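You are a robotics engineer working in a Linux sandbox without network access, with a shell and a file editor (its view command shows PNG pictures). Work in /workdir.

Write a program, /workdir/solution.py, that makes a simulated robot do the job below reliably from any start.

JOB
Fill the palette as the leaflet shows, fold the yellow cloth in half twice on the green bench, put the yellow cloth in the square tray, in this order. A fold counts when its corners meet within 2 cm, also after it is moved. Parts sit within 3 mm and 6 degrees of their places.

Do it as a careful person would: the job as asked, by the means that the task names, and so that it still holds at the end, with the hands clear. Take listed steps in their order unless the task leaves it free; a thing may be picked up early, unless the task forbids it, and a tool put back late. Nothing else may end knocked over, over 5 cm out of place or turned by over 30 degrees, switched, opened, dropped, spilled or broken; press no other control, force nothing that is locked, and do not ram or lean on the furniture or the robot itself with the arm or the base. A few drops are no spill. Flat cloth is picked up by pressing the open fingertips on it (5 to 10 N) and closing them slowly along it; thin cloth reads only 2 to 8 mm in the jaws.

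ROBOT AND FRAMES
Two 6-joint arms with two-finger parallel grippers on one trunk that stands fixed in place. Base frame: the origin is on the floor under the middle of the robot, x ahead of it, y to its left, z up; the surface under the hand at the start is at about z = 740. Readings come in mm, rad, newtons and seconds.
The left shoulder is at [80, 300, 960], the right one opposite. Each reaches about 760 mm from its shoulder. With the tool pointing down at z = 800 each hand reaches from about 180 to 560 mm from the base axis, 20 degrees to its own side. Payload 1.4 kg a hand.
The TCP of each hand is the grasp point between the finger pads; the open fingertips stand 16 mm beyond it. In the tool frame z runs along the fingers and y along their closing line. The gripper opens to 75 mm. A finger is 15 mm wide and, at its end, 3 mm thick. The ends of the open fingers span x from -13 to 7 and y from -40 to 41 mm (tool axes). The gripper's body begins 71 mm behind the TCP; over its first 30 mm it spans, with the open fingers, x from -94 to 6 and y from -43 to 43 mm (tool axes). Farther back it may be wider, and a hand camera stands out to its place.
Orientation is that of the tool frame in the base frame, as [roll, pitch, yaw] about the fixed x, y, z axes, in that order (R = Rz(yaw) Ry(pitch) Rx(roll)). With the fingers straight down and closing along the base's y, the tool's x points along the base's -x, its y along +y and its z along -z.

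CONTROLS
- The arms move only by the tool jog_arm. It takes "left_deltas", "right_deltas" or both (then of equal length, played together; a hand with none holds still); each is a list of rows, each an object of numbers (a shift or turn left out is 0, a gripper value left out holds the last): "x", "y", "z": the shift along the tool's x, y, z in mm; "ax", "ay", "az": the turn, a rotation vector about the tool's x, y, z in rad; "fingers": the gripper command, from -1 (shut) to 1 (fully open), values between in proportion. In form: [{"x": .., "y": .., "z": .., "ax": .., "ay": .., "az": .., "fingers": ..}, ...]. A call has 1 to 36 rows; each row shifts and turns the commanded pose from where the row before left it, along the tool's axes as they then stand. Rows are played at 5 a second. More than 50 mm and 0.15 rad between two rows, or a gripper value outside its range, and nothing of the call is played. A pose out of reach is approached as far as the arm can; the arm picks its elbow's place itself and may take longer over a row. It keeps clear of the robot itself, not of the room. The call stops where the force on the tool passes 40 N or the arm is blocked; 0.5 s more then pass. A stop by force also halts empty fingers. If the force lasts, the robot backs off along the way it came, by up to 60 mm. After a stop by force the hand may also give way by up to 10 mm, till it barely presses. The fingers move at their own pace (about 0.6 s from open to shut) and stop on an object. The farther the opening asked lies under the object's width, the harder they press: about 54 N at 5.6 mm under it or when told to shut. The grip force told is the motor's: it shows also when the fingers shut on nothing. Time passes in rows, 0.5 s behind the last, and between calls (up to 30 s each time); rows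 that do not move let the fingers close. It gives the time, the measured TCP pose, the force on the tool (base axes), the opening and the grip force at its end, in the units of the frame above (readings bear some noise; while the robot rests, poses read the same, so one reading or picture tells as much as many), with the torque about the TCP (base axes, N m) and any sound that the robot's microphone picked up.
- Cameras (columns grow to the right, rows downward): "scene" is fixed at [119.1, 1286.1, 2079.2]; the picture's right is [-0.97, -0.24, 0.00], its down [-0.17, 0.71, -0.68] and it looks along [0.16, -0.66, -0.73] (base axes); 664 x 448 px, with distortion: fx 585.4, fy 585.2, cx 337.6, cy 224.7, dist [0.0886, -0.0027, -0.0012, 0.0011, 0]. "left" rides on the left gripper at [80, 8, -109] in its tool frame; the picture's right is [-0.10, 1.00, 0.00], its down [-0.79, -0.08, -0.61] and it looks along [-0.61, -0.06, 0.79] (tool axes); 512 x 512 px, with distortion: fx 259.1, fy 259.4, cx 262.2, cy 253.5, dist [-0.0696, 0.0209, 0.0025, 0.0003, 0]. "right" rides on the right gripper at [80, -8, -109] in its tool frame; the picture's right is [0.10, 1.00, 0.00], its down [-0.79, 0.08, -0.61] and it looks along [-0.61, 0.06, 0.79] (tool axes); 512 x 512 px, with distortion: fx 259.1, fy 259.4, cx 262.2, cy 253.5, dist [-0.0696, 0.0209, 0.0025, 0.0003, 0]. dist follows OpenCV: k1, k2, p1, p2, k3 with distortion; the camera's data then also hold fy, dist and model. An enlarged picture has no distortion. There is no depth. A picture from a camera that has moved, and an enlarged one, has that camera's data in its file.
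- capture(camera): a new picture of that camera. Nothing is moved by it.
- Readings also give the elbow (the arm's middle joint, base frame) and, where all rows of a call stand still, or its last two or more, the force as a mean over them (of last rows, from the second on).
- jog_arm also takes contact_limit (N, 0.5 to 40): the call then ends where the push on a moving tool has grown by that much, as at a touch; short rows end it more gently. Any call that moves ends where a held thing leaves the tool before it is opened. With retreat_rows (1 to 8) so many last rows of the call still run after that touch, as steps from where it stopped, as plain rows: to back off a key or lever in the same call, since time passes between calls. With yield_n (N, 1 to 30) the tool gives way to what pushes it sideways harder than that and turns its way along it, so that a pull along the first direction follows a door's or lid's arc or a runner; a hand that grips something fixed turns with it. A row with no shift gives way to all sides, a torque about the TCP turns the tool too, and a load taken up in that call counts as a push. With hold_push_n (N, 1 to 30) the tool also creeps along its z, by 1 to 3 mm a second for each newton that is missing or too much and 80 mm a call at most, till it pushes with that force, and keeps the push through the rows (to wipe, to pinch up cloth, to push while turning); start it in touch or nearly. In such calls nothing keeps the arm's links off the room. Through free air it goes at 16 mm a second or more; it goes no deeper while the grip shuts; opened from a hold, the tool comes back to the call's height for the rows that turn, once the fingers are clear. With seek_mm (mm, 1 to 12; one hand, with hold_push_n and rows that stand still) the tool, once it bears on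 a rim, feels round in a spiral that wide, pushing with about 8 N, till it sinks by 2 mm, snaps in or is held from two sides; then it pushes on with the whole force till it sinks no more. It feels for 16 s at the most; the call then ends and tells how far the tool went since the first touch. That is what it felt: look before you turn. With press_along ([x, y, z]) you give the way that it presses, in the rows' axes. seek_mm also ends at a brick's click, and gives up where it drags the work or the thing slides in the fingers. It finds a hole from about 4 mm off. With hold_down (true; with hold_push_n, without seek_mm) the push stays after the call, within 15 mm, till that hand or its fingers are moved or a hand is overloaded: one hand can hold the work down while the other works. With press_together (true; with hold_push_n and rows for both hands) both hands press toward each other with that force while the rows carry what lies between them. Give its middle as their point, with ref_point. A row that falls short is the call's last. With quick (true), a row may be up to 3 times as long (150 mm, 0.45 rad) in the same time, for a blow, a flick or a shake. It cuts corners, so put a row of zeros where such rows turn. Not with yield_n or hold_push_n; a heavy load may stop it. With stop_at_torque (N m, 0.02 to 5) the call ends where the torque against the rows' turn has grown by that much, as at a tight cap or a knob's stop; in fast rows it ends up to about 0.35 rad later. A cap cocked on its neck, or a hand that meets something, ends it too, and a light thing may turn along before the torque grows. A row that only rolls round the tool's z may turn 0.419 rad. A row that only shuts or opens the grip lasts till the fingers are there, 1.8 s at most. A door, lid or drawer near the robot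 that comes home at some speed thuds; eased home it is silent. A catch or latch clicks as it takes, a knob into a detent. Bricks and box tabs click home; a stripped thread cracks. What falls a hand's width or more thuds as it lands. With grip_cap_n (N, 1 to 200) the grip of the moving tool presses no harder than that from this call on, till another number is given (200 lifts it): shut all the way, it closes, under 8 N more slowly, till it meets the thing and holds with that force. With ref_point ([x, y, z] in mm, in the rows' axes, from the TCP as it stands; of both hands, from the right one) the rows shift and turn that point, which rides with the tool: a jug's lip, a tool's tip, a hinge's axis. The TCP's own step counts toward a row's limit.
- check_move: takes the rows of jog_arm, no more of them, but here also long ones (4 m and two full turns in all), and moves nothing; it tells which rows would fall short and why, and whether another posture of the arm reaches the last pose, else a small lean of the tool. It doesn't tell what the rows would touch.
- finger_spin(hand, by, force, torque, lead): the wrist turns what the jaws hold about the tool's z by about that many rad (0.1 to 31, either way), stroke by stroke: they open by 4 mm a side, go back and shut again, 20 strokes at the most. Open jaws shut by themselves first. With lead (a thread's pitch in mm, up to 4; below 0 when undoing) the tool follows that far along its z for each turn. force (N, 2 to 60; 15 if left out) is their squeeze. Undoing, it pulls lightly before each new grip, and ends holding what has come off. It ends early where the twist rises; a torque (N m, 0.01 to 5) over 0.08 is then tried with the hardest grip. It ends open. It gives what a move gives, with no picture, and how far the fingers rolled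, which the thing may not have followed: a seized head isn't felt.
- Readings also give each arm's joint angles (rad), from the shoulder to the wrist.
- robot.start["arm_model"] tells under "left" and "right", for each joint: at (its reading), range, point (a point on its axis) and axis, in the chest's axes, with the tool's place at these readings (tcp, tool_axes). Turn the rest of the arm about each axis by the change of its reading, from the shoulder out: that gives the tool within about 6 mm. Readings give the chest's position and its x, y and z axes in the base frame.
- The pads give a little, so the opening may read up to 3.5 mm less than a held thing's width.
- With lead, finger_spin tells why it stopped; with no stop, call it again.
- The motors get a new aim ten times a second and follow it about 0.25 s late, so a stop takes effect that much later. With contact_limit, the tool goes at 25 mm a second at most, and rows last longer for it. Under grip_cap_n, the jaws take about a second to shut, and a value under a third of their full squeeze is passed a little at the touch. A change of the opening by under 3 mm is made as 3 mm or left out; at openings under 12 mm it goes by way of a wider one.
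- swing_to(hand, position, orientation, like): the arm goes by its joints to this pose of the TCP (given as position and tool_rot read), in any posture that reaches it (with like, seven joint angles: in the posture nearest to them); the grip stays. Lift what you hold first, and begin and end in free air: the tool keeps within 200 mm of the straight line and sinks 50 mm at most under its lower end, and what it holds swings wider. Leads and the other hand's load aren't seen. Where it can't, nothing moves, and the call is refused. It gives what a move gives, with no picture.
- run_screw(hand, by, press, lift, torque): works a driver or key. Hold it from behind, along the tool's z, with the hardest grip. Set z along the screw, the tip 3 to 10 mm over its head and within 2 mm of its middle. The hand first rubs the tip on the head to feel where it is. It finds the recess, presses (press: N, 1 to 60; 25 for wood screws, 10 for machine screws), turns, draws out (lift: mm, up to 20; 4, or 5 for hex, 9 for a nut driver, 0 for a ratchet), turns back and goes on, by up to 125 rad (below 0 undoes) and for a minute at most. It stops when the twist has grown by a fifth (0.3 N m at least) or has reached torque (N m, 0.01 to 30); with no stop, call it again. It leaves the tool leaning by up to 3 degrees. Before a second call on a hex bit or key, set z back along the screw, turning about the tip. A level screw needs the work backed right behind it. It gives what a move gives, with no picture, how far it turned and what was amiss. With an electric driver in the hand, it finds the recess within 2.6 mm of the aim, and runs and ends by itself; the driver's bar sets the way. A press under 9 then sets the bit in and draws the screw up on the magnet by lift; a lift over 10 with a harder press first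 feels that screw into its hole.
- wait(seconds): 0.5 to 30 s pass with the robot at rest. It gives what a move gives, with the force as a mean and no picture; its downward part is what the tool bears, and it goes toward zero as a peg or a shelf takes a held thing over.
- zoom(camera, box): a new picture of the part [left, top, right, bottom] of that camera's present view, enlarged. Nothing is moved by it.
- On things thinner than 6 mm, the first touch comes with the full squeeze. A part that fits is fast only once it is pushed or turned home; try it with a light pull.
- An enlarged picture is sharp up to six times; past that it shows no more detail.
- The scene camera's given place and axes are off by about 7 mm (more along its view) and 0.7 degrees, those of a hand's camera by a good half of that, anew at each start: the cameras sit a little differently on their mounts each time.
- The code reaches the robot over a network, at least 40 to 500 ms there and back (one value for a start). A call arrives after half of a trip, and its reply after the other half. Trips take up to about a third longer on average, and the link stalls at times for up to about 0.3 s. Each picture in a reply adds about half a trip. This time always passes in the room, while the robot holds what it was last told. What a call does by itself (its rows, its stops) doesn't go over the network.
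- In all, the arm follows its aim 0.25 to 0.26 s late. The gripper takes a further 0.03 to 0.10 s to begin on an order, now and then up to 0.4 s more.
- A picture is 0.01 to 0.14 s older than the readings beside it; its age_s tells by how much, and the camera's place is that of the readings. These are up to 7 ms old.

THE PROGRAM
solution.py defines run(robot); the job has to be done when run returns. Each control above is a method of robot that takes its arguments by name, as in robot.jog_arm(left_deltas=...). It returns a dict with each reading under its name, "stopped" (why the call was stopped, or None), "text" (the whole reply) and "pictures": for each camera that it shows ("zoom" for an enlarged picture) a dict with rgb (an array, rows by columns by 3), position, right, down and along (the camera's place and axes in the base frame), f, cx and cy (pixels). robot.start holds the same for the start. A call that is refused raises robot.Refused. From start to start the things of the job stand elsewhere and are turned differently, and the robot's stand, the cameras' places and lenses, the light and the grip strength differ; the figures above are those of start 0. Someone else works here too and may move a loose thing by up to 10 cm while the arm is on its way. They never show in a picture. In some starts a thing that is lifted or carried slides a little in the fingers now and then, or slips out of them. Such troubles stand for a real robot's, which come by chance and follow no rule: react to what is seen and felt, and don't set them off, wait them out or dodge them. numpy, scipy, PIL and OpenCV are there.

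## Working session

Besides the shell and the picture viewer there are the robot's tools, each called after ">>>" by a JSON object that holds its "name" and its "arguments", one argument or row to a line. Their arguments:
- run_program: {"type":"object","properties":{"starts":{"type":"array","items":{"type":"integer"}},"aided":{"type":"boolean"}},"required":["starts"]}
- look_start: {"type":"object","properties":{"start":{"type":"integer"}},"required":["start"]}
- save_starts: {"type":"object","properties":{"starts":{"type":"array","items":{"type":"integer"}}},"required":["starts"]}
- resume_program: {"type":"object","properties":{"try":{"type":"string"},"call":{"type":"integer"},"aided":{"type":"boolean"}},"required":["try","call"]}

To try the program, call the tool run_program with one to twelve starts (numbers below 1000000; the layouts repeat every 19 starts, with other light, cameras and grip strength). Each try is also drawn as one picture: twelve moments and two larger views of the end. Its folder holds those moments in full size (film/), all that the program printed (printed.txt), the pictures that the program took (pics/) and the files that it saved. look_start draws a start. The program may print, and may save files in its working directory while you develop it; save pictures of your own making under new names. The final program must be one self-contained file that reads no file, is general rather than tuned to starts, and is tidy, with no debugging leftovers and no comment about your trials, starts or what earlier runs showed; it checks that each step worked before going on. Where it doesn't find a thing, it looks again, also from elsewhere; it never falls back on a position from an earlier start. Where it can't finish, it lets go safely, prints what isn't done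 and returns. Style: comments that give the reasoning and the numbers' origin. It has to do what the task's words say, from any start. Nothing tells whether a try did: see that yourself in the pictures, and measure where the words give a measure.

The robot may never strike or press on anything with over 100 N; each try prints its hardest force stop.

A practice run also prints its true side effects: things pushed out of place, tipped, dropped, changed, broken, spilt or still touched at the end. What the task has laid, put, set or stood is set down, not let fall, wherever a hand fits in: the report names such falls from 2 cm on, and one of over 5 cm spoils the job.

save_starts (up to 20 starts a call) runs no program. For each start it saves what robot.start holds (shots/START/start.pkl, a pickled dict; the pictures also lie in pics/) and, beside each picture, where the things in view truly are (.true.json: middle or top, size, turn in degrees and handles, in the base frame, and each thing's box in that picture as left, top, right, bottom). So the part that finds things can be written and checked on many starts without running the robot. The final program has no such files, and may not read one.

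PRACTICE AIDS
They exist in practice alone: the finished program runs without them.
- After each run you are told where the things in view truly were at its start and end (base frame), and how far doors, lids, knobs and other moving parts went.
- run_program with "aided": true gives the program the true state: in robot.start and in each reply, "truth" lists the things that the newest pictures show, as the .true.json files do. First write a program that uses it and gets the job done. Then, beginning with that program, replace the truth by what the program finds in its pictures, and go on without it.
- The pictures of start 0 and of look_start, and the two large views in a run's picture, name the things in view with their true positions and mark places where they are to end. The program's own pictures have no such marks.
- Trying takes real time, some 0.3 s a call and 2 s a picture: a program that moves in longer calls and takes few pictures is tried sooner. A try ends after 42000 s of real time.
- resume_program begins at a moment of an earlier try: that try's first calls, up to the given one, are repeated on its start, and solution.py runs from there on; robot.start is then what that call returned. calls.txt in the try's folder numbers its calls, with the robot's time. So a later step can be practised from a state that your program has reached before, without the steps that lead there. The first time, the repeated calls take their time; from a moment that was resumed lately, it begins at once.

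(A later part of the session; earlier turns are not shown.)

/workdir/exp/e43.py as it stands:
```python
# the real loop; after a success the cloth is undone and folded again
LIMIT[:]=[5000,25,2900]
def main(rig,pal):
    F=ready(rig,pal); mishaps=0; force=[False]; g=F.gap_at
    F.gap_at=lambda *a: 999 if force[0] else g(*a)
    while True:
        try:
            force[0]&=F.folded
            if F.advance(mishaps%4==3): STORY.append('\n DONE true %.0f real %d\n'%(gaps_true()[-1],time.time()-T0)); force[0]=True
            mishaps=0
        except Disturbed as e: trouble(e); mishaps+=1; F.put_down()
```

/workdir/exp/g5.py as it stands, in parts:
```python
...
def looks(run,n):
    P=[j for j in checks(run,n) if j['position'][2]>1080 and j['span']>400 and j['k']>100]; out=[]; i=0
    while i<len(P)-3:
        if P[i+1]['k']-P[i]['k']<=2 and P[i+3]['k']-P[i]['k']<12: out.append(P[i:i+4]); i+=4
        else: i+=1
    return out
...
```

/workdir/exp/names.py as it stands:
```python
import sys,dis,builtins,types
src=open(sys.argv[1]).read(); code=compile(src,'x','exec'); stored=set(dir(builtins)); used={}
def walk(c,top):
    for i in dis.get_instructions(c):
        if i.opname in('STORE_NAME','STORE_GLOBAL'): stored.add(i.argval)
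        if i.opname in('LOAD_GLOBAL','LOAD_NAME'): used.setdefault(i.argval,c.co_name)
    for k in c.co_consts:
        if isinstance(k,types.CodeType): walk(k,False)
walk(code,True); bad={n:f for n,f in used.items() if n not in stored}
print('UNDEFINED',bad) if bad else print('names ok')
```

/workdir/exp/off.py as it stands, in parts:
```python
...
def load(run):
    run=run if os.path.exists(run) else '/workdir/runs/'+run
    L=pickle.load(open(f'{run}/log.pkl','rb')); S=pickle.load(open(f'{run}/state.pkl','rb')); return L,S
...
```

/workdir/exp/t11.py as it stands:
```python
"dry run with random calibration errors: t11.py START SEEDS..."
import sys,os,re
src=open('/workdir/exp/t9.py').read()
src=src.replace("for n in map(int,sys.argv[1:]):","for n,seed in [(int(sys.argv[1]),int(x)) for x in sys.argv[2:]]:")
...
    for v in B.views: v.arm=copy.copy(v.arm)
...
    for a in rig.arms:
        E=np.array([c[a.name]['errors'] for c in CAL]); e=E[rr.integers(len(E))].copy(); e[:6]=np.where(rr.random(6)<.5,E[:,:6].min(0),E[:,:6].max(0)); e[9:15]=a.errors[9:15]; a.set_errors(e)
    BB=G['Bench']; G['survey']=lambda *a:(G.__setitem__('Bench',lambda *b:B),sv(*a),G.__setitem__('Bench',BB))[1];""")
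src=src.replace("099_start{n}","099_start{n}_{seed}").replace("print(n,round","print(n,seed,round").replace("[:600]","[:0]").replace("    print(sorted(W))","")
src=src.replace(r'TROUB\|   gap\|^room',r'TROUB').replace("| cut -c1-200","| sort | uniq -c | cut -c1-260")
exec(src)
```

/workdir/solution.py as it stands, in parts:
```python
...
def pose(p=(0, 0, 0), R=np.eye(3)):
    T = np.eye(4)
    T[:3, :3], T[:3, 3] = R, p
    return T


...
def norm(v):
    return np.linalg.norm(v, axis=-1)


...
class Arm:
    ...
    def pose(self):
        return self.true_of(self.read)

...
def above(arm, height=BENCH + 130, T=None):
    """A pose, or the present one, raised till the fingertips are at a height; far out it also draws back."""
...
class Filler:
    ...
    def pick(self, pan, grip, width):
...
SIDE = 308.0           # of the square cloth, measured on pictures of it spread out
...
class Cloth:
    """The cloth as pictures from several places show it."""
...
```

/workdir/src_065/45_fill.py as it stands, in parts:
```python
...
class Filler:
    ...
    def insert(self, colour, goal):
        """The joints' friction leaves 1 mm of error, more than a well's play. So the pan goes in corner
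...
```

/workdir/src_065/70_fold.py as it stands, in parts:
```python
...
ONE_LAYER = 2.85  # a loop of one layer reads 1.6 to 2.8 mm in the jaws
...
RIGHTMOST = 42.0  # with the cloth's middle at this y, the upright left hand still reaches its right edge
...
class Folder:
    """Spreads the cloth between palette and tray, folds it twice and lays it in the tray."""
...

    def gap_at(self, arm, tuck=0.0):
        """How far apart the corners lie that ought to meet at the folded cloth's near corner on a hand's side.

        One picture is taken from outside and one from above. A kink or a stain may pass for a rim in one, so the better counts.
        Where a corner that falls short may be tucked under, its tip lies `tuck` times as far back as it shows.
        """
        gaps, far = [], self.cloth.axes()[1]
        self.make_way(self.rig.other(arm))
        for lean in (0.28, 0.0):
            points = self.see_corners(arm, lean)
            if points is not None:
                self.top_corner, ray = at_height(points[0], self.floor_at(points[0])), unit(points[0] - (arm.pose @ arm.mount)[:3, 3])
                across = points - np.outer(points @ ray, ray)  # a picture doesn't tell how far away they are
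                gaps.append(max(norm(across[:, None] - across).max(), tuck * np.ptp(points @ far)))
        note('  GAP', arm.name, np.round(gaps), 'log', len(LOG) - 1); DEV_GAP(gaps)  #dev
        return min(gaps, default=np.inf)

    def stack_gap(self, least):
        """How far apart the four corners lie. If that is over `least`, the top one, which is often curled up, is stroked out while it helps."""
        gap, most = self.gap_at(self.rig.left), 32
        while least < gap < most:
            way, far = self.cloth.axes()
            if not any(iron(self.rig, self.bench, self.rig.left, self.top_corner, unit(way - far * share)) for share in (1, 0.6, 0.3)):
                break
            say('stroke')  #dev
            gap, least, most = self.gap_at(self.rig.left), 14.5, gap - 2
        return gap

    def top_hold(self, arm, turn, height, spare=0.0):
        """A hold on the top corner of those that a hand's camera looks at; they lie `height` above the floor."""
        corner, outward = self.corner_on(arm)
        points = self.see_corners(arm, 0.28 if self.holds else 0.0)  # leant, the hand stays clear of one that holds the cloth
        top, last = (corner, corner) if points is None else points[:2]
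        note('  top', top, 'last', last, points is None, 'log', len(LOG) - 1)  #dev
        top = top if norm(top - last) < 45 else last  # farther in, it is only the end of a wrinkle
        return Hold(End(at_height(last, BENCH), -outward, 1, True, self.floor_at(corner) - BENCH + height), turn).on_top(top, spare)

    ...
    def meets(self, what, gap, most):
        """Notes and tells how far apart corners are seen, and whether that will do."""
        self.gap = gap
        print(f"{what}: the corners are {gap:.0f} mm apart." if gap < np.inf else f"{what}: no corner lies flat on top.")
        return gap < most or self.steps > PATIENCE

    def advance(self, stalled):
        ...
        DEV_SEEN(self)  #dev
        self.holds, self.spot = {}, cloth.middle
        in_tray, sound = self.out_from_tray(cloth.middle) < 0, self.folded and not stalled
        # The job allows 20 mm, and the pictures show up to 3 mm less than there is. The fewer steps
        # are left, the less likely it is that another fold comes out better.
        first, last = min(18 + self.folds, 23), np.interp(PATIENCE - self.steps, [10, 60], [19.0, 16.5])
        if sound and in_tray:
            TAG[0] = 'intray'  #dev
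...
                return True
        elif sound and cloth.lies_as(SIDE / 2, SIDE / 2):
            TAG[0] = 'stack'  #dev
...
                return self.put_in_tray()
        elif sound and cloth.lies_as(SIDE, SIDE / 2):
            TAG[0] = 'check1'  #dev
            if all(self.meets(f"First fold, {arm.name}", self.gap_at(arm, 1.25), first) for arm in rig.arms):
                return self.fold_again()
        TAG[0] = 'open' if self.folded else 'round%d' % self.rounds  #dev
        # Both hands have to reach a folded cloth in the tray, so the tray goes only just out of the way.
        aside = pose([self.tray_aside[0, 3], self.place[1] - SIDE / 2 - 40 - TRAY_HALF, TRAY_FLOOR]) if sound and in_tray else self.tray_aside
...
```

```bash
cd /workdir && python3 - <<'E'
p='src/70_fold.py'; s=open(p).read()
def rep(a,b):
    global s
    assert s.count(a)==1,(a,s.count(a)); s=s.replace(a,b)
rep("def gap_at(self, arm, tuck=0.0):","def gap_at(self, arm, tuck=0.0, pick=min):")
rep("""        One picture is taken from outside and one from above. A kink or a stain may pass for a rim in one, so the better counts.
""","""        One picture is taken from outside and one from above; `pick` chooses between them. A kink or a stain may pass for a rim in one.
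""")
rep("        return min(gaps, default=np.inf)\n","        return pick(gaps, default=np.inf)\n")
rep("def stack_gap(self, least):","def stack_gap(self, least, pick):")
rep("gap, most = self.gap_at(self.rig.left), 32","gap, most = self.gap_at(self.rig.left, pick=pick), 32")
rep("gap, least, most = self.gap_at(self.rig.left), 14.5, gap - 2","gap, least, most = self.gap_at(self.rig.left, pick=pick), 14.5, gap - 2")
rep("""    def top_hold(self, arm, turn, height, spare=0.0):
""",'''    def gap_in_tray(self):
        """The last word on the corners, so the worse picture counts.

        Upper corners that overshoot hide the lower ones, but the two halves add up to a side: the longer one
        tells how far they are apart. An outline shows 2.5 mm too long; one that is too short has a ruck in it.
        """
        frame = self.cloth.frame()
        hidden = abs(2 * (norm(frame[3] - frame[0]) - 2.5) - SIDE)
        return max(hidden, self.stack_gap(0, max))

    def top_hold(self, arm, turn, height, spare=0.0):
''')
rep('self.meets("In the tray", self.stack_gap(0), last)','self.meets("In the tray", self.gap_in_tray(), last)')
rep('self.stack_gap(14.5), 19)','self.stack_gap(14.5, min), 19)')
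rep("PATIENCE = 40  # steps, of which undoing and redoing both folds takes about eight; after that a fold is left as it comes",
    "PATIENCE = 120  # steps, of which undoing and redoing both folds takes about eight; after that a fold is left as it comes")
open(p,'w').write(s)
E
sed -i 's/F.gap_at=lambda \*a: 999 if force\[0\] else g(\*a)/F.gap_at=lambda *a,**k: 999 if force[0] else g(*a,**k)/' exp/e43.py
cat > exp/k4.py <<'E'
"replays the built gap_in_tray on recorded outlines and corner readings"
import pickle,numpy as np,types
exec(open('/workdir/solution.py').read())
D=[d for f in 'AB' for d in pickle.load(open(f'/tmp/{f}.pkl','rb')) if d['tray'] and d['name'] not in('064:201:115','064:201:121','064:208:131','064:208:137')]
iron=lambda *a:False; T={}
for d in D:
    F=Folder.__new__(Folder); cl=Cloth.__new__(Cloth); cl.points=d['points']; F.cloth=cl; F.bench=None; F.make_way=lambda a:None; F.floor_at=lambda p:745.
    arm=types.SimpleNamespace(mount=np.eye(4)); F.rig=types.SimpleNamespace(left=arm,other=lambda a:None); Q=list(zip(d['pts'],d['cams']))[-2:]
    def see(a,lean): p,c=Q.pop(0); arm.pose=pose(c); return p
    F.see_corners=see; g=F.gap_in_tray(); Q[:]=list(zip(d['pts'],d['cams']))[-2:]; old=F.gap_at(arm); true=norm(d['C'][:,None]-d['C']).max()
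    for k,ok in (('old',old<17.5),('new',g<16.5)): T[k,'good' if true<20 else 'bad','accepted' if ok else 'rejected']=T.get((k,'good' if true<20 else 'bad','accepted' if ok else 'rejected'),0)+1
    if d['name'].startswith('065') or (g<16.5)!=(true<20): print(d['name'],'true %.0f old %.1f new %.1f'%(true,old,g))
for k in sorted(T): print(k,T[k])
E
./final.sh && python3 exp/k4.py; cp solution.py final_066.py; python3 exp/g5.py 065 260 6 118:6-42
```

```text
names ok
065:112 true 12 old 7.2 new 8.8
065:113 true 38 old 2.4 new 27.5
065:114 true 16 old 12.4 new 14.6
065:115 true 12 old 9.6 new 12.9
065:116 true 26 old 3.5 new 21.9
065:117 true 29 old 16.1 new 17.5
065:119 true 9 old 3.3 new 24.9
065:120 true 41 old 16.4 new 38.9
065:121 true 18 old 8.0 new 8.1
065:122 true 17 old 16.8 new 17.3
065:123 true 18 old 12.6 new 15.3
063:28:59 true 22 old 8.3 new 10.6
064:208:125 true 18 old 15.0 new 17.2
064:209:80 true 16 old 16.5 new 17.0
064:211:148 true 18 old 16.9 new 18.4
061:109 true 19 old 13.5 new 19.8
('new', 'bad', 'accepted') 1
('new', 'bad', 'rejected') 16
('new', 'good', 'accepted') 20
('new', 'good', 'rejected') 6
('old', 'bad', 'accepted') 10
('old', 'bad', 'rejected') 7
('old', 'good', 'accepted') 26
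118 80
```

View /workdir/v/a.png

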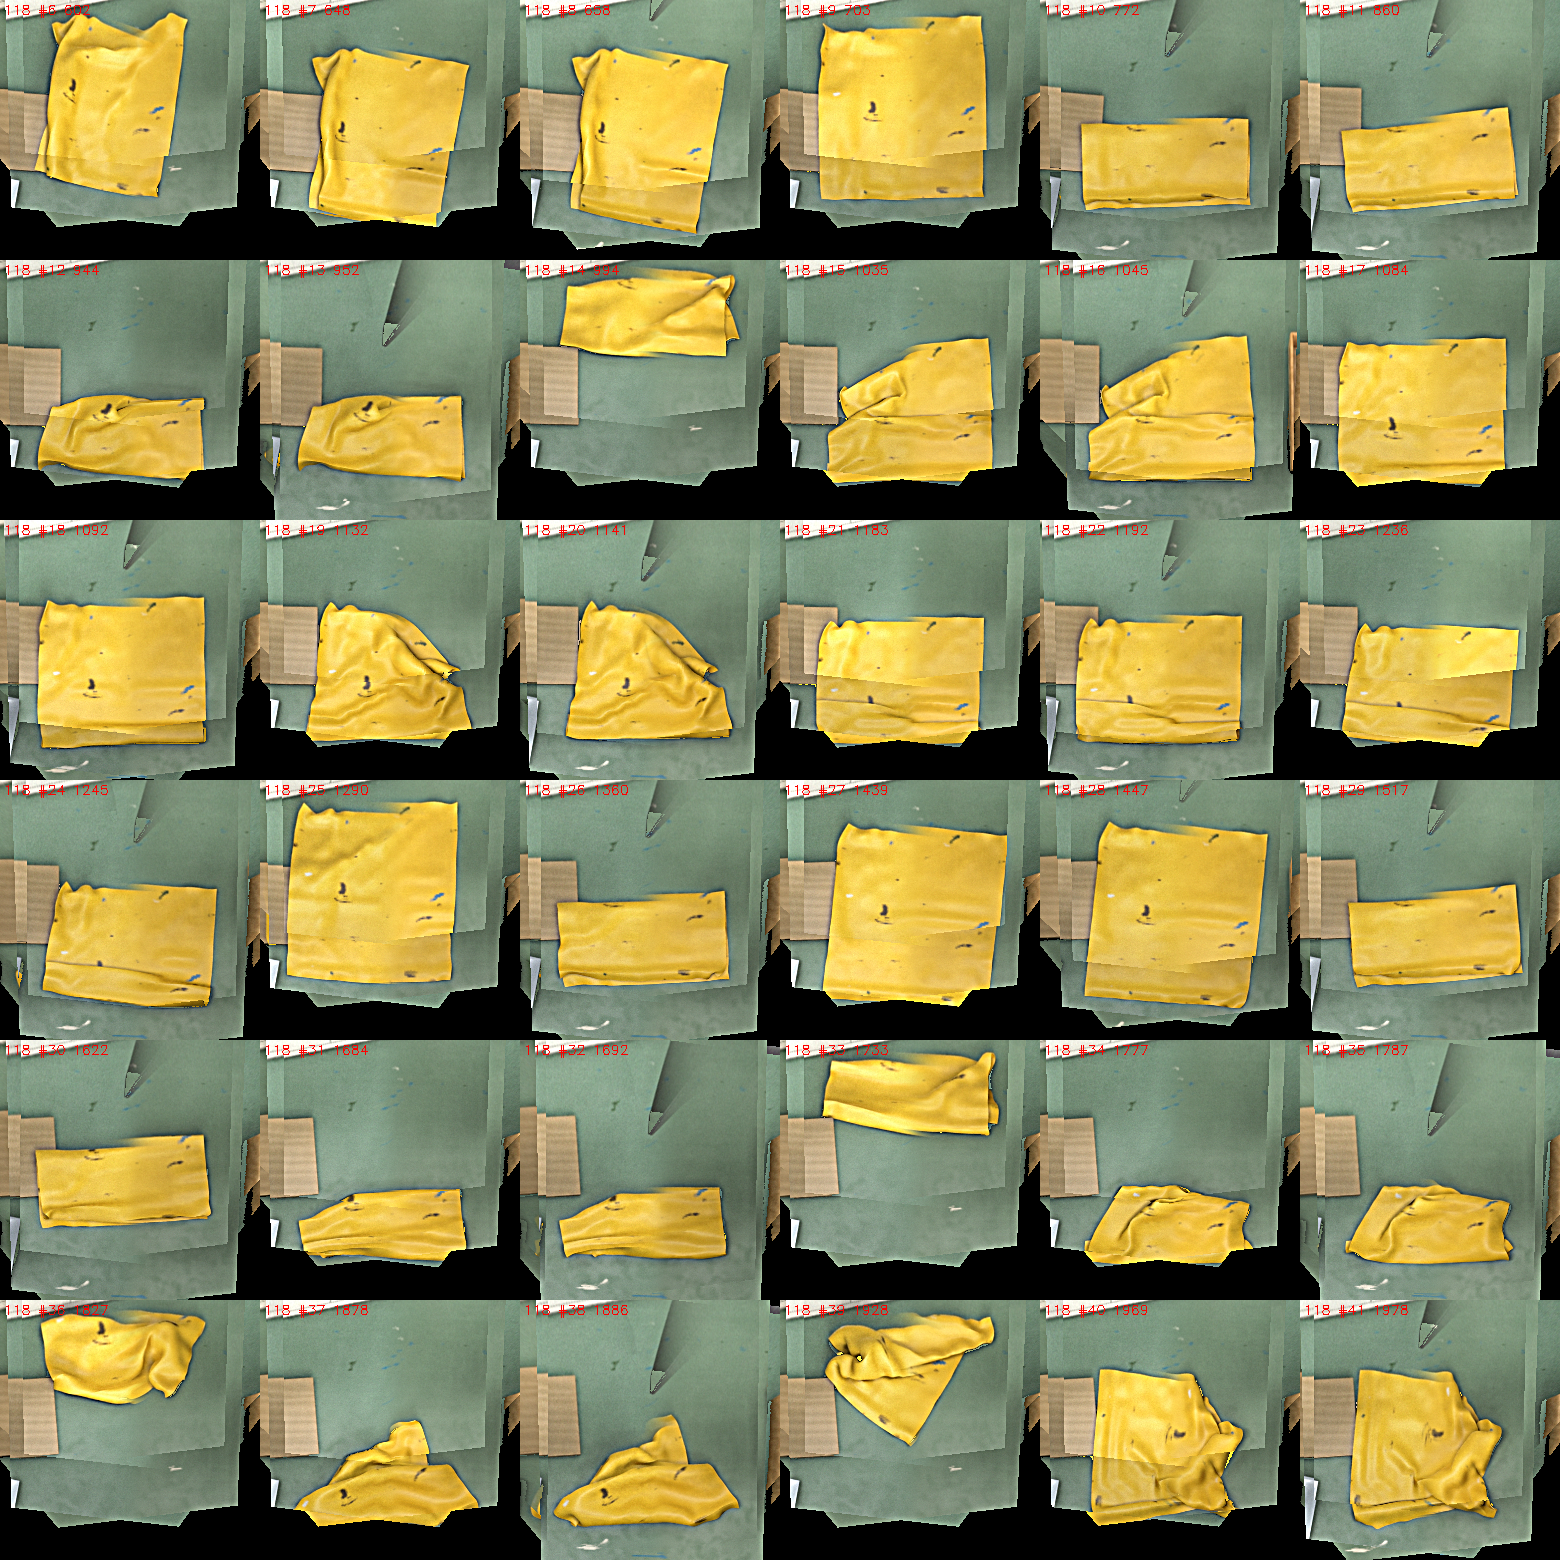

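```bash
cd /workdir && grep -n -i "stop\|force" runs/065_start118/calls.txt | head -5; head -24 runs/065_start118/printed.txt | tail -17; python3 - <<'E'
import sys; sys.path.insert(0,'/workdir/exp'); from g5 import *
L=looks('065',118); print([(js[0]['k'],js[0]['at'].round()[:2].astype(int).tolist()) for js in L][:44])
E
```

```text
The brown pan sits in its well.
Spreading the cloth, which covers 24% of its size.
Spreading the cloth, which covers 70% of its size.
Spreading the cloth, which covers 69% of its size.
Spreading the cloth, which covers 77% of its size.
Spreading the cloth, which covers 83% of its size.
Spreading the cloth, which covers 103% of its size.
First fold, left: the corners are 29 mm apart.
The fold is made anew.
First fold, left: the corners are 28 mm apart.
The fold is made anew.
Spreading the cloth, which covers 45% of its size.
Spreading the cloth, which covers 46% of its size.
Spreading the cloth, which covers 71% of its size.
Spreading the cloth, which covers 86% of its size.
Spreading the cloth, which covers 63% of its size.
Spreading the cloth, which covers 73% of its size.
[(406, [448, 46]), (415, [362, -71]), (451, [360, -75]), (495, [448, 45]), (537, [448, 46]), (548, [407, 52]), (602, [448, 46]), (648, [448, 46]), (658, [412, 44]), (703, [448, 46]), (772, [370, 44]), (860, [369, 44]), (944, [447, 46]), (952, [339, 43]), (994, [449, 45]), (1035, [449, 45]), (1045, [373, 16]), (1084, [448, 45]), (1092, [382, 48]), (1132, [448, 45]), (1141, [368, 50]), (1183, [448, 46]), (1192, [368, 52]), (1236, [448, 45]), (1245, [362, 31]), (1290, [448, 47]), (1360, [368, 44]), (1439, [449, 45]), (1447, [413, 26]), (1517, [369, 44]), (1622, [370, 44]), (1684, [448, 45]), (1692, [324, 34]), (1733, [448, 46]), (1777, [448, 46]), (1787, [319, 36]), (1827,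 [448, 46]), (1878, [448, 45]), (1886, [323, 32]), (1928, [448, 46]), (1969, [448, 46]), (1978, [389, 56]), (2038, [449, 46]), (2063, [448, 45])]
```

```bash
cd /workdir && ls && cmp solution.py final_066.py && echo same && wc -l solution.py && cat final.sh mk3.sh && diff final_065.py final_066.py
```

```text
__pycache__
cal
dry.sh
exp
final.sh
final_061.py
final_065.py
final_066.py
head.txt
mk.sh
mk2.sh
mk3.sh
pics
runs
shots
solution.py
src
src_028
src_029
src_033
src_034
src_035
src_036
src_043
src_044
src_049
src_050
src_051
src_052
src_053
src_056
src_058
src_059
src_060
src_061
src_063
src_065
start0
v
same
2702 solution.py
#!/bin/sh
# the tidy build
cd /workdir; { cat head.txt; cat src/*.py | grep -v '#dev'; } > solution.py; python3 exp/names.py solution.py
#!/bin/sh
# dev build of an experiment on the cloth
cd /workdir; cat src/[1-8]*.py exp/dev3.py "$@" > solution.py; python3 exp/names.py solution.py
1915c1915
< PATIENCE = 40  # steps, of which undoing and redoing both folds takes about eight; after that a fold is left as it comes
---
> PATIENCE = 120  # steps, of which undoing and redoing both folds takes about eight; after that a fold is left as it comes
2376c2376
<     def gap_at(self, arm, tuck=0.0):
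---
>     def gap_at(self, arm, tuck=0.0, pick=min):
2379c2379
<         One picture is taken from outside and one from above. A kink or a stain may pass for a rim in one, so the better counts.
---
>         One picture is taken from outside and one from above; `pick` chooses between them. A kink or a stain may pass for a rim in one.
2390c2390
<         return min(gaps, default=np.inf)
---
>         return pick(gaps, default=np.inf)
2392c2392
<     def stack_gap(self, least):
---
>     def stack_gap(self, least, pick):
2394c2394
<         gap, most = self.gap_at(self.rig.left), 32
---
>         gap, most = self.gap_at(self.rig.left, pick=pick), 32
2399c2399
<             gap, least, most = self.gap_at(self.rig.left), 14.5, gap - 2
---
>             gap, least, most = self.gap_at(self.rig.left, pick=pick), 14.5, gap - 2
2401a2402,2411
>     def gap_in_tray(self):
>         """The last word on the corners, so the worse picture counts.
> 
>         Upper corners that overshoot hide the lower ones, but the two halves add up to a side: the longer one
>         tells how far they are apart. An outline shows 2.5 mm too long; one that is too short has a ruck in it.
>         """
>         frame = self.cloth.frame()
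>         hidden = abs(2 * (norm(frame[3] - frame[0]) - 2.5) - SIDE)
>         return max(hidden, self.stack_gap(0, max))
> 
2593c2603
<             if self.out_from_tray(cloth.frame()).max() < 12 and self.meets("In the tray", self.stack_gap(0), last):
---
>             if self.out_from_tray(cloth.frame()).max() < 12 and self.meets("In the tray", self.gap_in_tray(), last):
2596c2606
<             if self.meets("Second fold", self.stack_gap(14.5), 19):
---
>             if self.meets("Second fold", self.stack_gap(14.5, min), 19):
```

```bash
cd /workdir && ls runs | tail -20 && ls runs/$(ls runs | tail -1) | head && cat head.txt
```

```text
064_start204
064_start205
064_start206
064_start207
064_start208
064_start209
064_start210
064_start211
065_start112
065_start113
065_start114
065_start115
065_start116
065_start117
065_start118
065_start119
065_start120
065_start121
065_start122
065_start123
calls.txt
film
film.png
pics
printed.txt
solution.py
"""Fills the palette as the leaflet shows, folds the yellow cloth in half twice and puts it in the square tray.

1. Both hands and their cameras are calibrated on the palette, for the readings are some degrees off.
2. The left hand puts the pans into their wells in the leaflet's order, and looks at each one there.
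3. The tray is slid aside. Both hands spread the cloth, and fold it toward the robot and then to the left.
   Each fold is measured in close pictures; one whose corners don't meet is undone and made again.
4. The folded cloth is drawn into the tray and measured once more; tray and palette go back to their places.
"""
```

```bash
cd /workdir && ./mk3.sh exp/e43.py; (time BAD=0,0,0,0,0,0,30,30,30 python3 exp/t11.py 6 61) 2>&1 | tail -30; ./final.sh; python3 -m py_compile solution.py && cmp solution.py final_066.py && echo restored
```

```text
names ok
Spreading the cloth, which covers 101% of its size.
First fold, left: the corners are 0 mm apart.
First fold, right: the corners are 0 mm apart.
Second fold: the corners are 0 mm apart.
In the tray: the corners are 28 mm apart.
The cloth is opened up again.
Spreading the cloth, which covers 101% of its size.
First fold, left: the corners are 0 mm apart.
First fold, right: the corners are 0 mm apart.
Second fold: the corners are 0 mm apart.
In the tray: the corners are 3 mm apart.
In the tray: the corners are 999 mm apart.
The cloth is opened up again.
EXC KeyboardInterrupt('watchdog time') [('main', 2856), ('advance', 2670), ('h', 22), ('g', 2778), ('open_up', 2467), ('move', 320), ('move_both', 315), ('play', 305), ('send', 267), ('g', 2707)]
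6 61 901 {'': 291, 'look': 114, 'round0': 39, 'fold1': 55, 'check1': 210, 'fold2': 0, 'stack': 209, 'tray': 264, 'intray': 60, 'open': 25} 

real	0m7.815s
user	0m7.391s
sys	0m0.799s
names ok
restored
```

```bash
cd /workdir && sed -n 2370,2702p solution.py
```

```text
        self.rig.move(arm, T, opening=JAW)
        return stacked_corners(self.rig.look(arm, corner, 170), corner, outward)

    def make_way(self, arm):
        self.rig.move(arm, above(arm, BENCH + 130, shifted(arm.goal, [0, arm.side * max(0, 330 - arm.side * arm.goal[1, 3]), 0])))

    def gap_at(self, arm, tuck=0.0, pick=min):
        """How far apart the corners lie that ought to meet at the folded cloth's near corner on a hand's side.

        One picture is taken from outside and one from above; `pick` chooses between them. A kink or a stain may pass for a rim in one.
        Where a corner that falls short may be tucked under, its tip lies `tuck` times as far back as it shows.
        """
        gaps, far = [], self.cloth.axes()[1]
        self.make_way(self.rig.other(arm))
        for lean in (0.28, 0.0):
            points = self.see_corners(arm, lean)
            if points is not None:
                self.top_corner, ray = at_height(points[0], self.floor_at(points[0])), unit(points[0] - (arm.pose @ arm.mount)[:3, 3])
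                across = points - np.outer(points @ ray, ray)  # a picture doesn't tell how far away they are
                gaps.append(max(norm(across[:, None] - across).max(), tuck * np.ptp(points @ far)))
        return pick(gaps, default=np.inf)

    def stack_gap(self, least, pick):
        """How far apart the four corners lie. If that is over `least`, the top one, which is often curled up, is stroked out while it helps."""
        gap, most = self.gap_at(self.rig.left, pick=pick), 32
        while least < gap < most:
            way, far = self.cloth.axes()
            if not any(iron(self.rig, self.bench, self.rig.left, self.top_corner, unit(way - far * share)) for share in (1, 0.6, 0.3)):
                break
            gap, least, most = self.gap_at(self.rig.left, pick=pick), 14.5, gap - 2
        return gap

    def gap_in_tray(self):
        """The last word on the corners, so the worse picture counts.

        Upper corners that overshoot hide the lower ones, but the two halves add up to a side: the longer one
        tells how far they are apart. An outline shows 2.5 mm too long; one that is too short has a ruck in it.
        """
        frame = self.cloth.frame()
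        hidden = abs(2 * (norm(frame[3] - frame[0]) - 2.5) - SIDE)
        return max(hidden, self.stack_gap(0, max))

    def top_hold(self, arm, turn, height, spare=0.0):
        """A hold on the top corner of those that a hand's camera looks at; they lie `height` above the floor."""
        corner, outward = self.corner_on(arm)
        points = self.see_corners(arm, 0.28 if self.holds else 0.0)  # leant, the hand stays clear of one that holds the cloth
        top, last = (corner, corner) if points is None else points[:2]
        top = top if norm(top - last) < 45 else last  # farther in, it is only the end of a wrinkle
        return Hold(End(at_height(last, BENCH), -outward, 1, True, self.floor_at(corner) - BENCH + height), turn).on_top(top, spare)

    def fold_anew(self):
        """Takes the two upper corners of the doubled cloth as they were held for the fold."""
        holds = {}
        for arm in self.rig.arms:
            self.make_way(self.rig.other(arm))
            holds[arm] = self.top_hold(arm, -arm.side * np.pi / 4, 1.5)
        return self.hang_and_lay(-1) if self.take(holds) else self.fetch()

    def open_up(self):
        """Undoes both folds: takes the two upper corners, which are neighbours, by the edge between them, and lays the cloth out."""
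        rig, (way, far) = self.rig, self.cloth.axes()
        left, right = rig.arms
        self.make_way(right)
        hold = self.top_hold(left, np.pi / 4, 4, 4)
        rig.move(left, above(left), parked(left))
        if not self.take({right: hold}):
            return self.fetch()
        # Turned back along the diagonal, the top corner lays bare the next one. The hand leans away, to make room.
        site = tips_of(right.pose) - UP * 22
        rig.move(right, *[right.within_reach(on_tips(site + share * (far * 80 - way * 120) + UP * up, hand_down(yaw, lean)))
                          for share, up, yaw, lean in ((0.4, 60, 0.6, 0.45), (1, 50, 1.3, 0.85))], step=18)
        if not self.take({left: self.top_hold(left, np.pi / 4, 3, 4)}):
            raise Disturbed("the hand can't get at the cloth")
        self.lay_out(self.hang(self.place[0] - 100), 1)

    # ---- the second fold, and the tray

    def sideways(self, arm, tips, way, pitch=0.0, lean=0.0):
        """A hand's pose with the jaws closing along `way`, and pitched toward it; more, or leant outward, where the reach needs it."""
        for more, out in EASINGS:
            T = pitched(on_tips(tips, hand_down(heading(way) - np.pi / 2, lean + out)), way, pitch + arm.side * more)
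            if more >= 0 and self.bench.allows(arm, T, BENCH + 33, 0.05, 24):
                return T
        raise Disturbed("a point is out of reach")

    def ploughing(self, arm, rim, way, opening, beyond, lean):
        """The level stance from which a hand ploughs a rim; it is turned, and at last leant, where the reach needs it."""
        for more, turn in sorted(((more, turn) for more in np.arange(14) / 20 for turn in np.arange(-5, 5) / 10), key=lambda each: each[0] + 0.4 * abs(each[1])):
            closing = level(heading(way) + turn)
            T = on_tips(rim + closing * (opening / 2 - beyond - 4 * abs(turn)), hand_down(heading(closing) - np.pi / 2, lean + more))
            stroke = [pitched(shifted(T, closing * go + UP * up), -closing, tilt) for go, up, tilt in ((0, -8, 0.05), (0, 14, 0.05), (opening / 3, 0, 0.17))]
            if all(self.bench.allows(arm, each, BENCH + 10, 0.03, opening) for each in stroke):
                return T
        raise Disturbed("the cloth's rim is out of reach")

    def plough(self, arm, corner, along, way, least, manner=RIM, lean=0.0):
        """Takes all layers at the cloth's right edge, `along` it from a corner, till the jaws read `least`; `way` points into the cloth.

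        Gives the corner's place, on the flat cloth, from the line that the jaws hold.
        """
        rig, (bite, beyond, thickness, force) = self.rig, manner
        edge = np.inf
        for opening in bite + np.array([0, 4, 8]):
            rig.move(arm, above(arm, BENCH + 45, self.ploughing(arm, corner + along, way, opening, beyond, lean)), opening=opening)
            view = rig.look(arm, corner + along, 200)
            # Far from the corner, only the rim counts.
            corner = outermost(view, corner, -unit(way + unit(along)), 65) if norm(along) < 50 else corner
            rim = None if corner is None else outermost(view, corner + along, -way, 40, 8)
            if rim is None:
                raise Disturbed("the cloth isn't where it was")
            corner = at_height(corner, BENCH)
            corner = corner + way * ((rim - corner) @ way)
            edge = min(edge - 5, rim @ way)  # a try that fails drags the cloth out by 5 mm, and leaves its rim curled back
            T = self.ploughing(arm, corner + along, way, opening, beyond, lean)
            # The cloth stays with the inner finger from where that comes down.
            down = pinch(rig, arm, T, opening, force, level(yaw_of(T) + np.pi / 2), thickness, 2.0)
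            held = at_height(corner + way * (edge - corner @ way) - tips_of(down) - down[:3, 1] * opening / 2, 0)
            rig.play({arm: [above(arm, tips_of(arm.pose)[2] + 14, arm.pose)]}, step=10)
            if arm.width > least:
                return held
            self.let_go([arm])
        raise Disturbed("the jaws don't catch the cloth")

    def sight_corner(self, arm, guess, way, onward, reach):
        """Where a corner of the cloth would lie if it were flat, from its two edges; these run back from it against `way` and along `onward`."""
        view = self.rig.look(arm, guess + (onward - way) * 20, 230)
        tip = outermost(view, guess, unit(way - onward), reach)
        if tip is None:
            return None
        edges = [outermost(view, tip + along * 40, out, 35, 6) for along, out in ((-way, -onward), (onward, way))]
        hem, side = (tip if edge is None else edge for edge in edges)
        return at_height(hem + way * ((side - hem) @ way), BENCH)

    def fold_again(self):
        """Turns the right half of the doubled cloth over onto the left half, like a page.

        The left hand takes the two corners: it can end with its fingers pointing back along the
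        page, which then slides out of them without a bend. The right hand takes the first fold's end.
        """
        rig, frame = self.rig, self.cloth.frame()
        left, right = rig.arms
        way, far = self.cloth.axes()
        lower = frame[3] - way * 12  # outlines show too large, and the plough drags the cloth a little
        draw_back(rig)
        rig.move_both({left: [self.sideways(left, frame[0] + way * 60 + far * 30 + UP * 110, way)],
                       right: [self.sideways(right, frame[1] - way * 130 + UP * 110, way, 0, -0.3)]}, opening=40)
        corner = self.plough(left, frame[0], far * 26, way, 2.35)
        starts = {left: at_height(tips_of(left.pose), BENCH)}
        rig.move(left, self.sideways(left, starts[left] + way * 8 + UP * 28, way, 0.15), step=12)
        # Pitched to the left, this hand makes room for the other one. It draws the fold's end along a little.
        rig.move(left, self.sideways(left, starts[left] + way * 30 + UP * 34, way, 0.68, 0.1), step=12)
        self.plough(right, frame[1] + (way - far) * 20, -far * 20, way, 1.2, lean=-0.2)
        # The edge between the hands has 15 to 20 mm of slack. Pulled taut, it would fling them apart when one lets go.
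        starts[right] = at_height(tips_of(right.pose), BENCH) + far * 15
        span = (starts[right] - tips_of(left.pose)) @ far
        # From the lower corners to each hand, once the page lies flat. Upper corners that fall a little short leave the lower ones in view.
        holds = {left: way * (corner @ way + 16) - far * (corner @ far - 1)}
        holds[right] = far * (holds[left] @ far + span) - way * 37
        # How each hand is pitched and leant, at the start and at the end.
        turns = {left: np.array([(0.68, 0.1), (0.8, 0.0)]), right: np.array([(-0.55, -0.2), (-0.7, 0.1)])}

        def over(short, up):
            """The hands' poses `short` of where the cloth in their jaws would end on the lower corners."""
            share = 1 - short / (SIDE - 64)
            return {arm: self.sideways(arm, start + share * (lower + holds[arm] - start) + UP * max(up, 26 * (arm is right)), way,
                                       *turns[arm][0] + share * (turns[arm][1] - turns[arm][0])) for arm, start in starts.items()}

        def go(*stations, step=22):
            rig.move_both({arm: [over(*station)[arm] for station in stations] for arm in rig.arms}, step=step)
            if min(left.width, right.width) < 1:
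                raise Disturbed("the cloth slipped out of a hand")

        go((210, 60), step=15)
        # The fold rolls only one way, so the page stays slack till the lower corners have been seen.
        go((170, 88), (130, 96), (95, 88), (70, 80), (50, 62), (34, 46))
        seen = outermost(rig.look(left, lower + (far - way) * 20, 230), lower, unit(way - far), 40)
        lower = lower if seen is None or norm(seen - lower) > 30 else at_height(seen, BENCH)
        go((14, 26), (0, 14), step=12)
        rig.settle({left: over(0, 14)[left]}, 2.5, 1)
        # The hind finger stands while the jaws open, and the fold's end unrolls ahead of it.
        T = right.within_reach(shifted(right.pose, right.pose[:3, 1] * 8))
        right.aim = right.read
        rig.play({right: [T]}, step=8, opening=22)
        for by in (UP * 45 - way * 15, UP * 90 - way * 110):
            rig.play({right: [right.within_reach(shifted(T, by))]}, step=20)
        left.aim = left.read
        T = shifted(left.pose, -left.pose[:3, 1] * 7)
        rig.play({left: [left.within_reach(T)]}, step=7, opening=17)
        rig.play({left: [left.within_reach(shifted(T, way * go + UP * up)) for go, up in ((34, 12), (50, 50))]}, step=10)
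        self.spot = lower + (far - way) * SIDE / 4
        rig.move(right, above(right), parked(right))
        iron(rig, self.bench, left, lower - way * 3 + far * 22, way)

    def put_in_tray(self):
        """Brings the tray up to the folded cloth, and draws the cloth over the wall by the middle of its last fold.

        The hand is pitched toward the cloth. That rolls the fold up into a stiff rod, which takes all layers along alike.
        """
        rig, arm, frame = self.rig, self.rig.left, self.cloth.frame()
        way, far = self.cloth.axes()
        middle = (frame[0] + frame[1]) / 2
        goal = pose(at_height(middle - way * (TRAY_HALF + 32), TRAY_FLOOR), rot_z(heading(far)))
        goal[0, 3] = max(goal[0, 3], self.bench.near + TRAY_HALF - 15)
        self.move_tray(goal, 14, 0.1)
        rig.move_both({rig.right: [parked(rig.right)], arm: [self.sideways(arm, middle + way * 30 + UP * 110, way)]}, opening=40)
        self.plough(arm, frame[0], far * 70, way, 2.0, FOLD)
        start = at_height(tips_of(arm.pose), BENCH)
        # The cloth trails 115 mm behind the jaws and unrolls 40 mm ahead of them, in a tray that is 208 mm wide inside.
        # Its four corners get the more room, for a wall that they touch would lift them.
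        inside = at_height(self.tray[:3, 3] - way * 45 - start + far * ((start - middle) @ far + 8), 0)
        self.spot = self.tray[:3, 3]
        for share, up in ((-0.03, 26), (0.03, 42), (0.12, 58), (0.3, 58), (0.45, 58), (0.62, 54), (0.8, 50), (0.92, 40), (1, 26)):
            rig.move(arm, self.sideways(arm, start + share * inside + UP * up, way, 0.8), step=16)
        self.let_go([arm], 26)

    # ---- the steps

    def meets(self, what, gap, most):
        """Notes and tells how far apart corners are seen, and whether that will do."""
        self.gap = gap
        print(f"{what}: the corners are {gap:.0f} mm apart." if gap < np.inf else f"{what}: no corner lies flat on top.")
        return gap < most or self.steps > PATIENCE

    def advance(self, stalled):
        """Looks at the cloth and does what comes next; tells whether it lies folded in the tray."""
        rig = self.rig
        cloth = self.cloth = see_cloth(rig, self.spot)
        self.holds, self.spot = {}, cloth.middle
        in_tray, sound = self.out_from_tray(cloth.middle) < 0, self.folded and not stalled
        # The job allows 20 mm, and the pictures show up to 3 mm less than there is. The fewer steps
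        # are left, the less likely it is that another fold comes out better.
        first, last = min(18 + self.folds, 23), np.interp(PATIENCE - self.steps, [10, 60], [19.0, 16.5])
        if sound and in_tray:
            if self.out_from_tray(cloth.frame()).max() < 12 and self.meets("In the tray", self.gap_in_tray(), last):
                return True
        elif sound and cloth.lies_as(SIDE / 2, SIDE / 2):
            if self.meets("Second fold", self.stack_gap(14.5, min), 19):
                return self.put_in_tray()
        elif sound and cloth.lies_as(SIDE, SIDE / 2):
            if all(self.meets(f"First fold, {arm.name}", self.gap_at(arm, 1.25), first) for arm in rig.arms):
                return self.fold_again()
        # Both hands have to reach a folded cloth in the tray, so the tray goes only just out of the way.
        aside = pose([self.tray_aside[0, 3], self.place[1] - SIDE / 2 - 40 - TRAY_HALF, TRAY_FLOOR]) if sound and in_tray else self.tray_aside
        if self.move_tray(aside, 22, 0.14):
            self.spot = self.tray[:3, 3] if in_tray else self.spot
            self.cloth = see_cloth(rig, self.spot)
        if sound and np.ptp(cloth.frame()[[0, 3], 1]) > 0.75 * SIDE:
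            print("The fold is made anew.")
            self.fold_anew()
        elif sound:
            print("The cloth is opened up again.")
            self.open_up()
        elif in_tray or stalled:
            self.fetch()
        else:
            self.spread()

    def fold_into_tray(self):
        mishaps = 0  # in a row
        while self.steps < PATIENCE + 14:
            self.steps += 1
            try:
                if self.advance(mishaps % 4 == 3):
                    return
                mishaps = 0
            except Disturbed as error:
                print(f"Looking again: {error}.")
                mishaps += 1
                self.put_down()
        raise GiveUp("the cloth doesn't come to lie folded in the tray")


# ------------------------------------------------------------------ the job

FILL, FOLD_TWICE, INTO_TRAY, TIDY_UP = "fill the palette", "fold the cloth twice", "put the cloth in the tray", "put tray and palette back"


def free_hands(rig):
    for arm in rig.arms:
        rig.fingers([arm], max(arm.opening, 30))
        step_aside(rig, arm, 50)


def insist(rig, step, *arguments):
    """Takes a step that looks for itself, up to three times."""
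    for _ in range(2):
        try:
            return step(*arguments)
        except Disturbed as error:
            print(f"Looking again: {error}.")
            free_hands(rig)
    return step(*arguments)


def do_job(rig, to_do):
    """Takes the steps in their order, and strikes each off the list once it is seen to be done."""
    filler = Filler(rig, insist(rig, calibrate, rig))
    filler.fill()
    to_do.remove(FILL)

    # Where the palette's end lies in the cloth's place, it is pushed aside for the while.
    home = filler.palette[1, 3]
    end = apply(filler.palette, PALETTE_CORNERS)[:, 1].min()
    insist(rig, filler.slide_palette, home + max(0, RIGHTMOST + SIDE / 2 + ROOM + 4 - end))
    folder = Folder(rig, filler.palette)
    try:
        insist(rig, folder.plan_room)
        folder.fold_into_tray()
        to_do.remove(INTO_TRAY)
        if folder.gap < 20:
            to_do.remove(FOLD_TWICE)
    finally:
        if folder.tray_home is not None:
            insist(rig, folder.move_tray, folder.tray_home, 20, 0.2)
        insist(rig, filler.slide_palette, home)
        to_do.remove(TIDY_UP)

    # The cloth may have brushed a pan out of its well.
    insist(rig, filler.check_palette)
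    if len(filler.seated) < len(STEPS):
        to_do.append(FILL)
        filler.fill()
        to_do.remove(FILL)


def run(robot):
    rig, to_do = Rig(robot), [FILL, FOLD_TWICE, INTO_TRAY, TIDY_UP]
    try:
        do_job(rig, to_do)
    except (GiveUp, Disturbed, robot.Refused) as error:
        print(f"Stopped: {error}.")
    print(f"Not done: {', '.join(to_do)}." if to_do else "The job is done.")
    free_hands(rig)
```

```bash
cd /workdir && cat exp/e43.py && cat exp/t11.py
```

```text
# the real loop; after a success the cloth is undone and folded again
LIMIT[:]=[5000,25,2900]
def main(rig,pal):
    F=ready(rig,pal); mishaps=0; force=[False]; g=F.gap_at
    F.gap_at=lambda *a,**k: 999 if force[0] else g(*a,**k)
    while True:
        try:
            force[0]&=F.folded
            if F.advance(mishaps%4==3): STORY.append('\n DONE true %.0f real %d\n'%(gaps_true()[-1],time.time()-T0)); force[0]=True
            mishaps=0
        except Disturbed as e: trouble(e); mishaps+=1; F.put_down()
"dry run with random calibration errors: t11.py START SEEDS..."
import sys,os,re
src=open('/workdir/exp/t9.py').read()
src=src.replace("for n in map(int,sys.argv[1:]):","for n,seed in [(int(sys.argv[1]),int(x)) for x in sys.argv[2:]]:")
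src=src.replace("G['survey']=lambda *a:B;","""import copy
    for v in B.views: v.arm=copy.copy(v.arm)
    sv=G['survey']; rr=np.random.default_rng(seed); import glob; CAL=[pickle.load(open(f,'rb')) for f in sorted(glob.glob('/workdir/cal/[0-9]*.pkl'))]
    for a in rig.arms:
        E=np.array([c[a.name]['errors'] for c in CAL]); e=E[rr.integers(len(E))].copy(); e[:6]=np.where(rr.random(6)<.5,E[:,:6].min(0),E[:,:6].max(0)); e[9:15]=a.errors[9:15]; a.set_errors(e)
    BB=G['Bench']; G['survey']=lambda *a:(G.__setitem__('Bench',lambda *b:B),sv(*a),G.__setitem__('Bench',BB))[1];""")
src=src.replace("099_start{n}","099_start{n}_{seed}").replace("print(n,round","print(n,seed,round").replace("[:600]","[:0]").replace("    print(sorted(W))","")
src=src.replace(r'TROUB\|   gap\|^room',r'TROUB').replace("| cut -c1-200","| sort | uniq -c | cut -c1-260")
exec(src)
```

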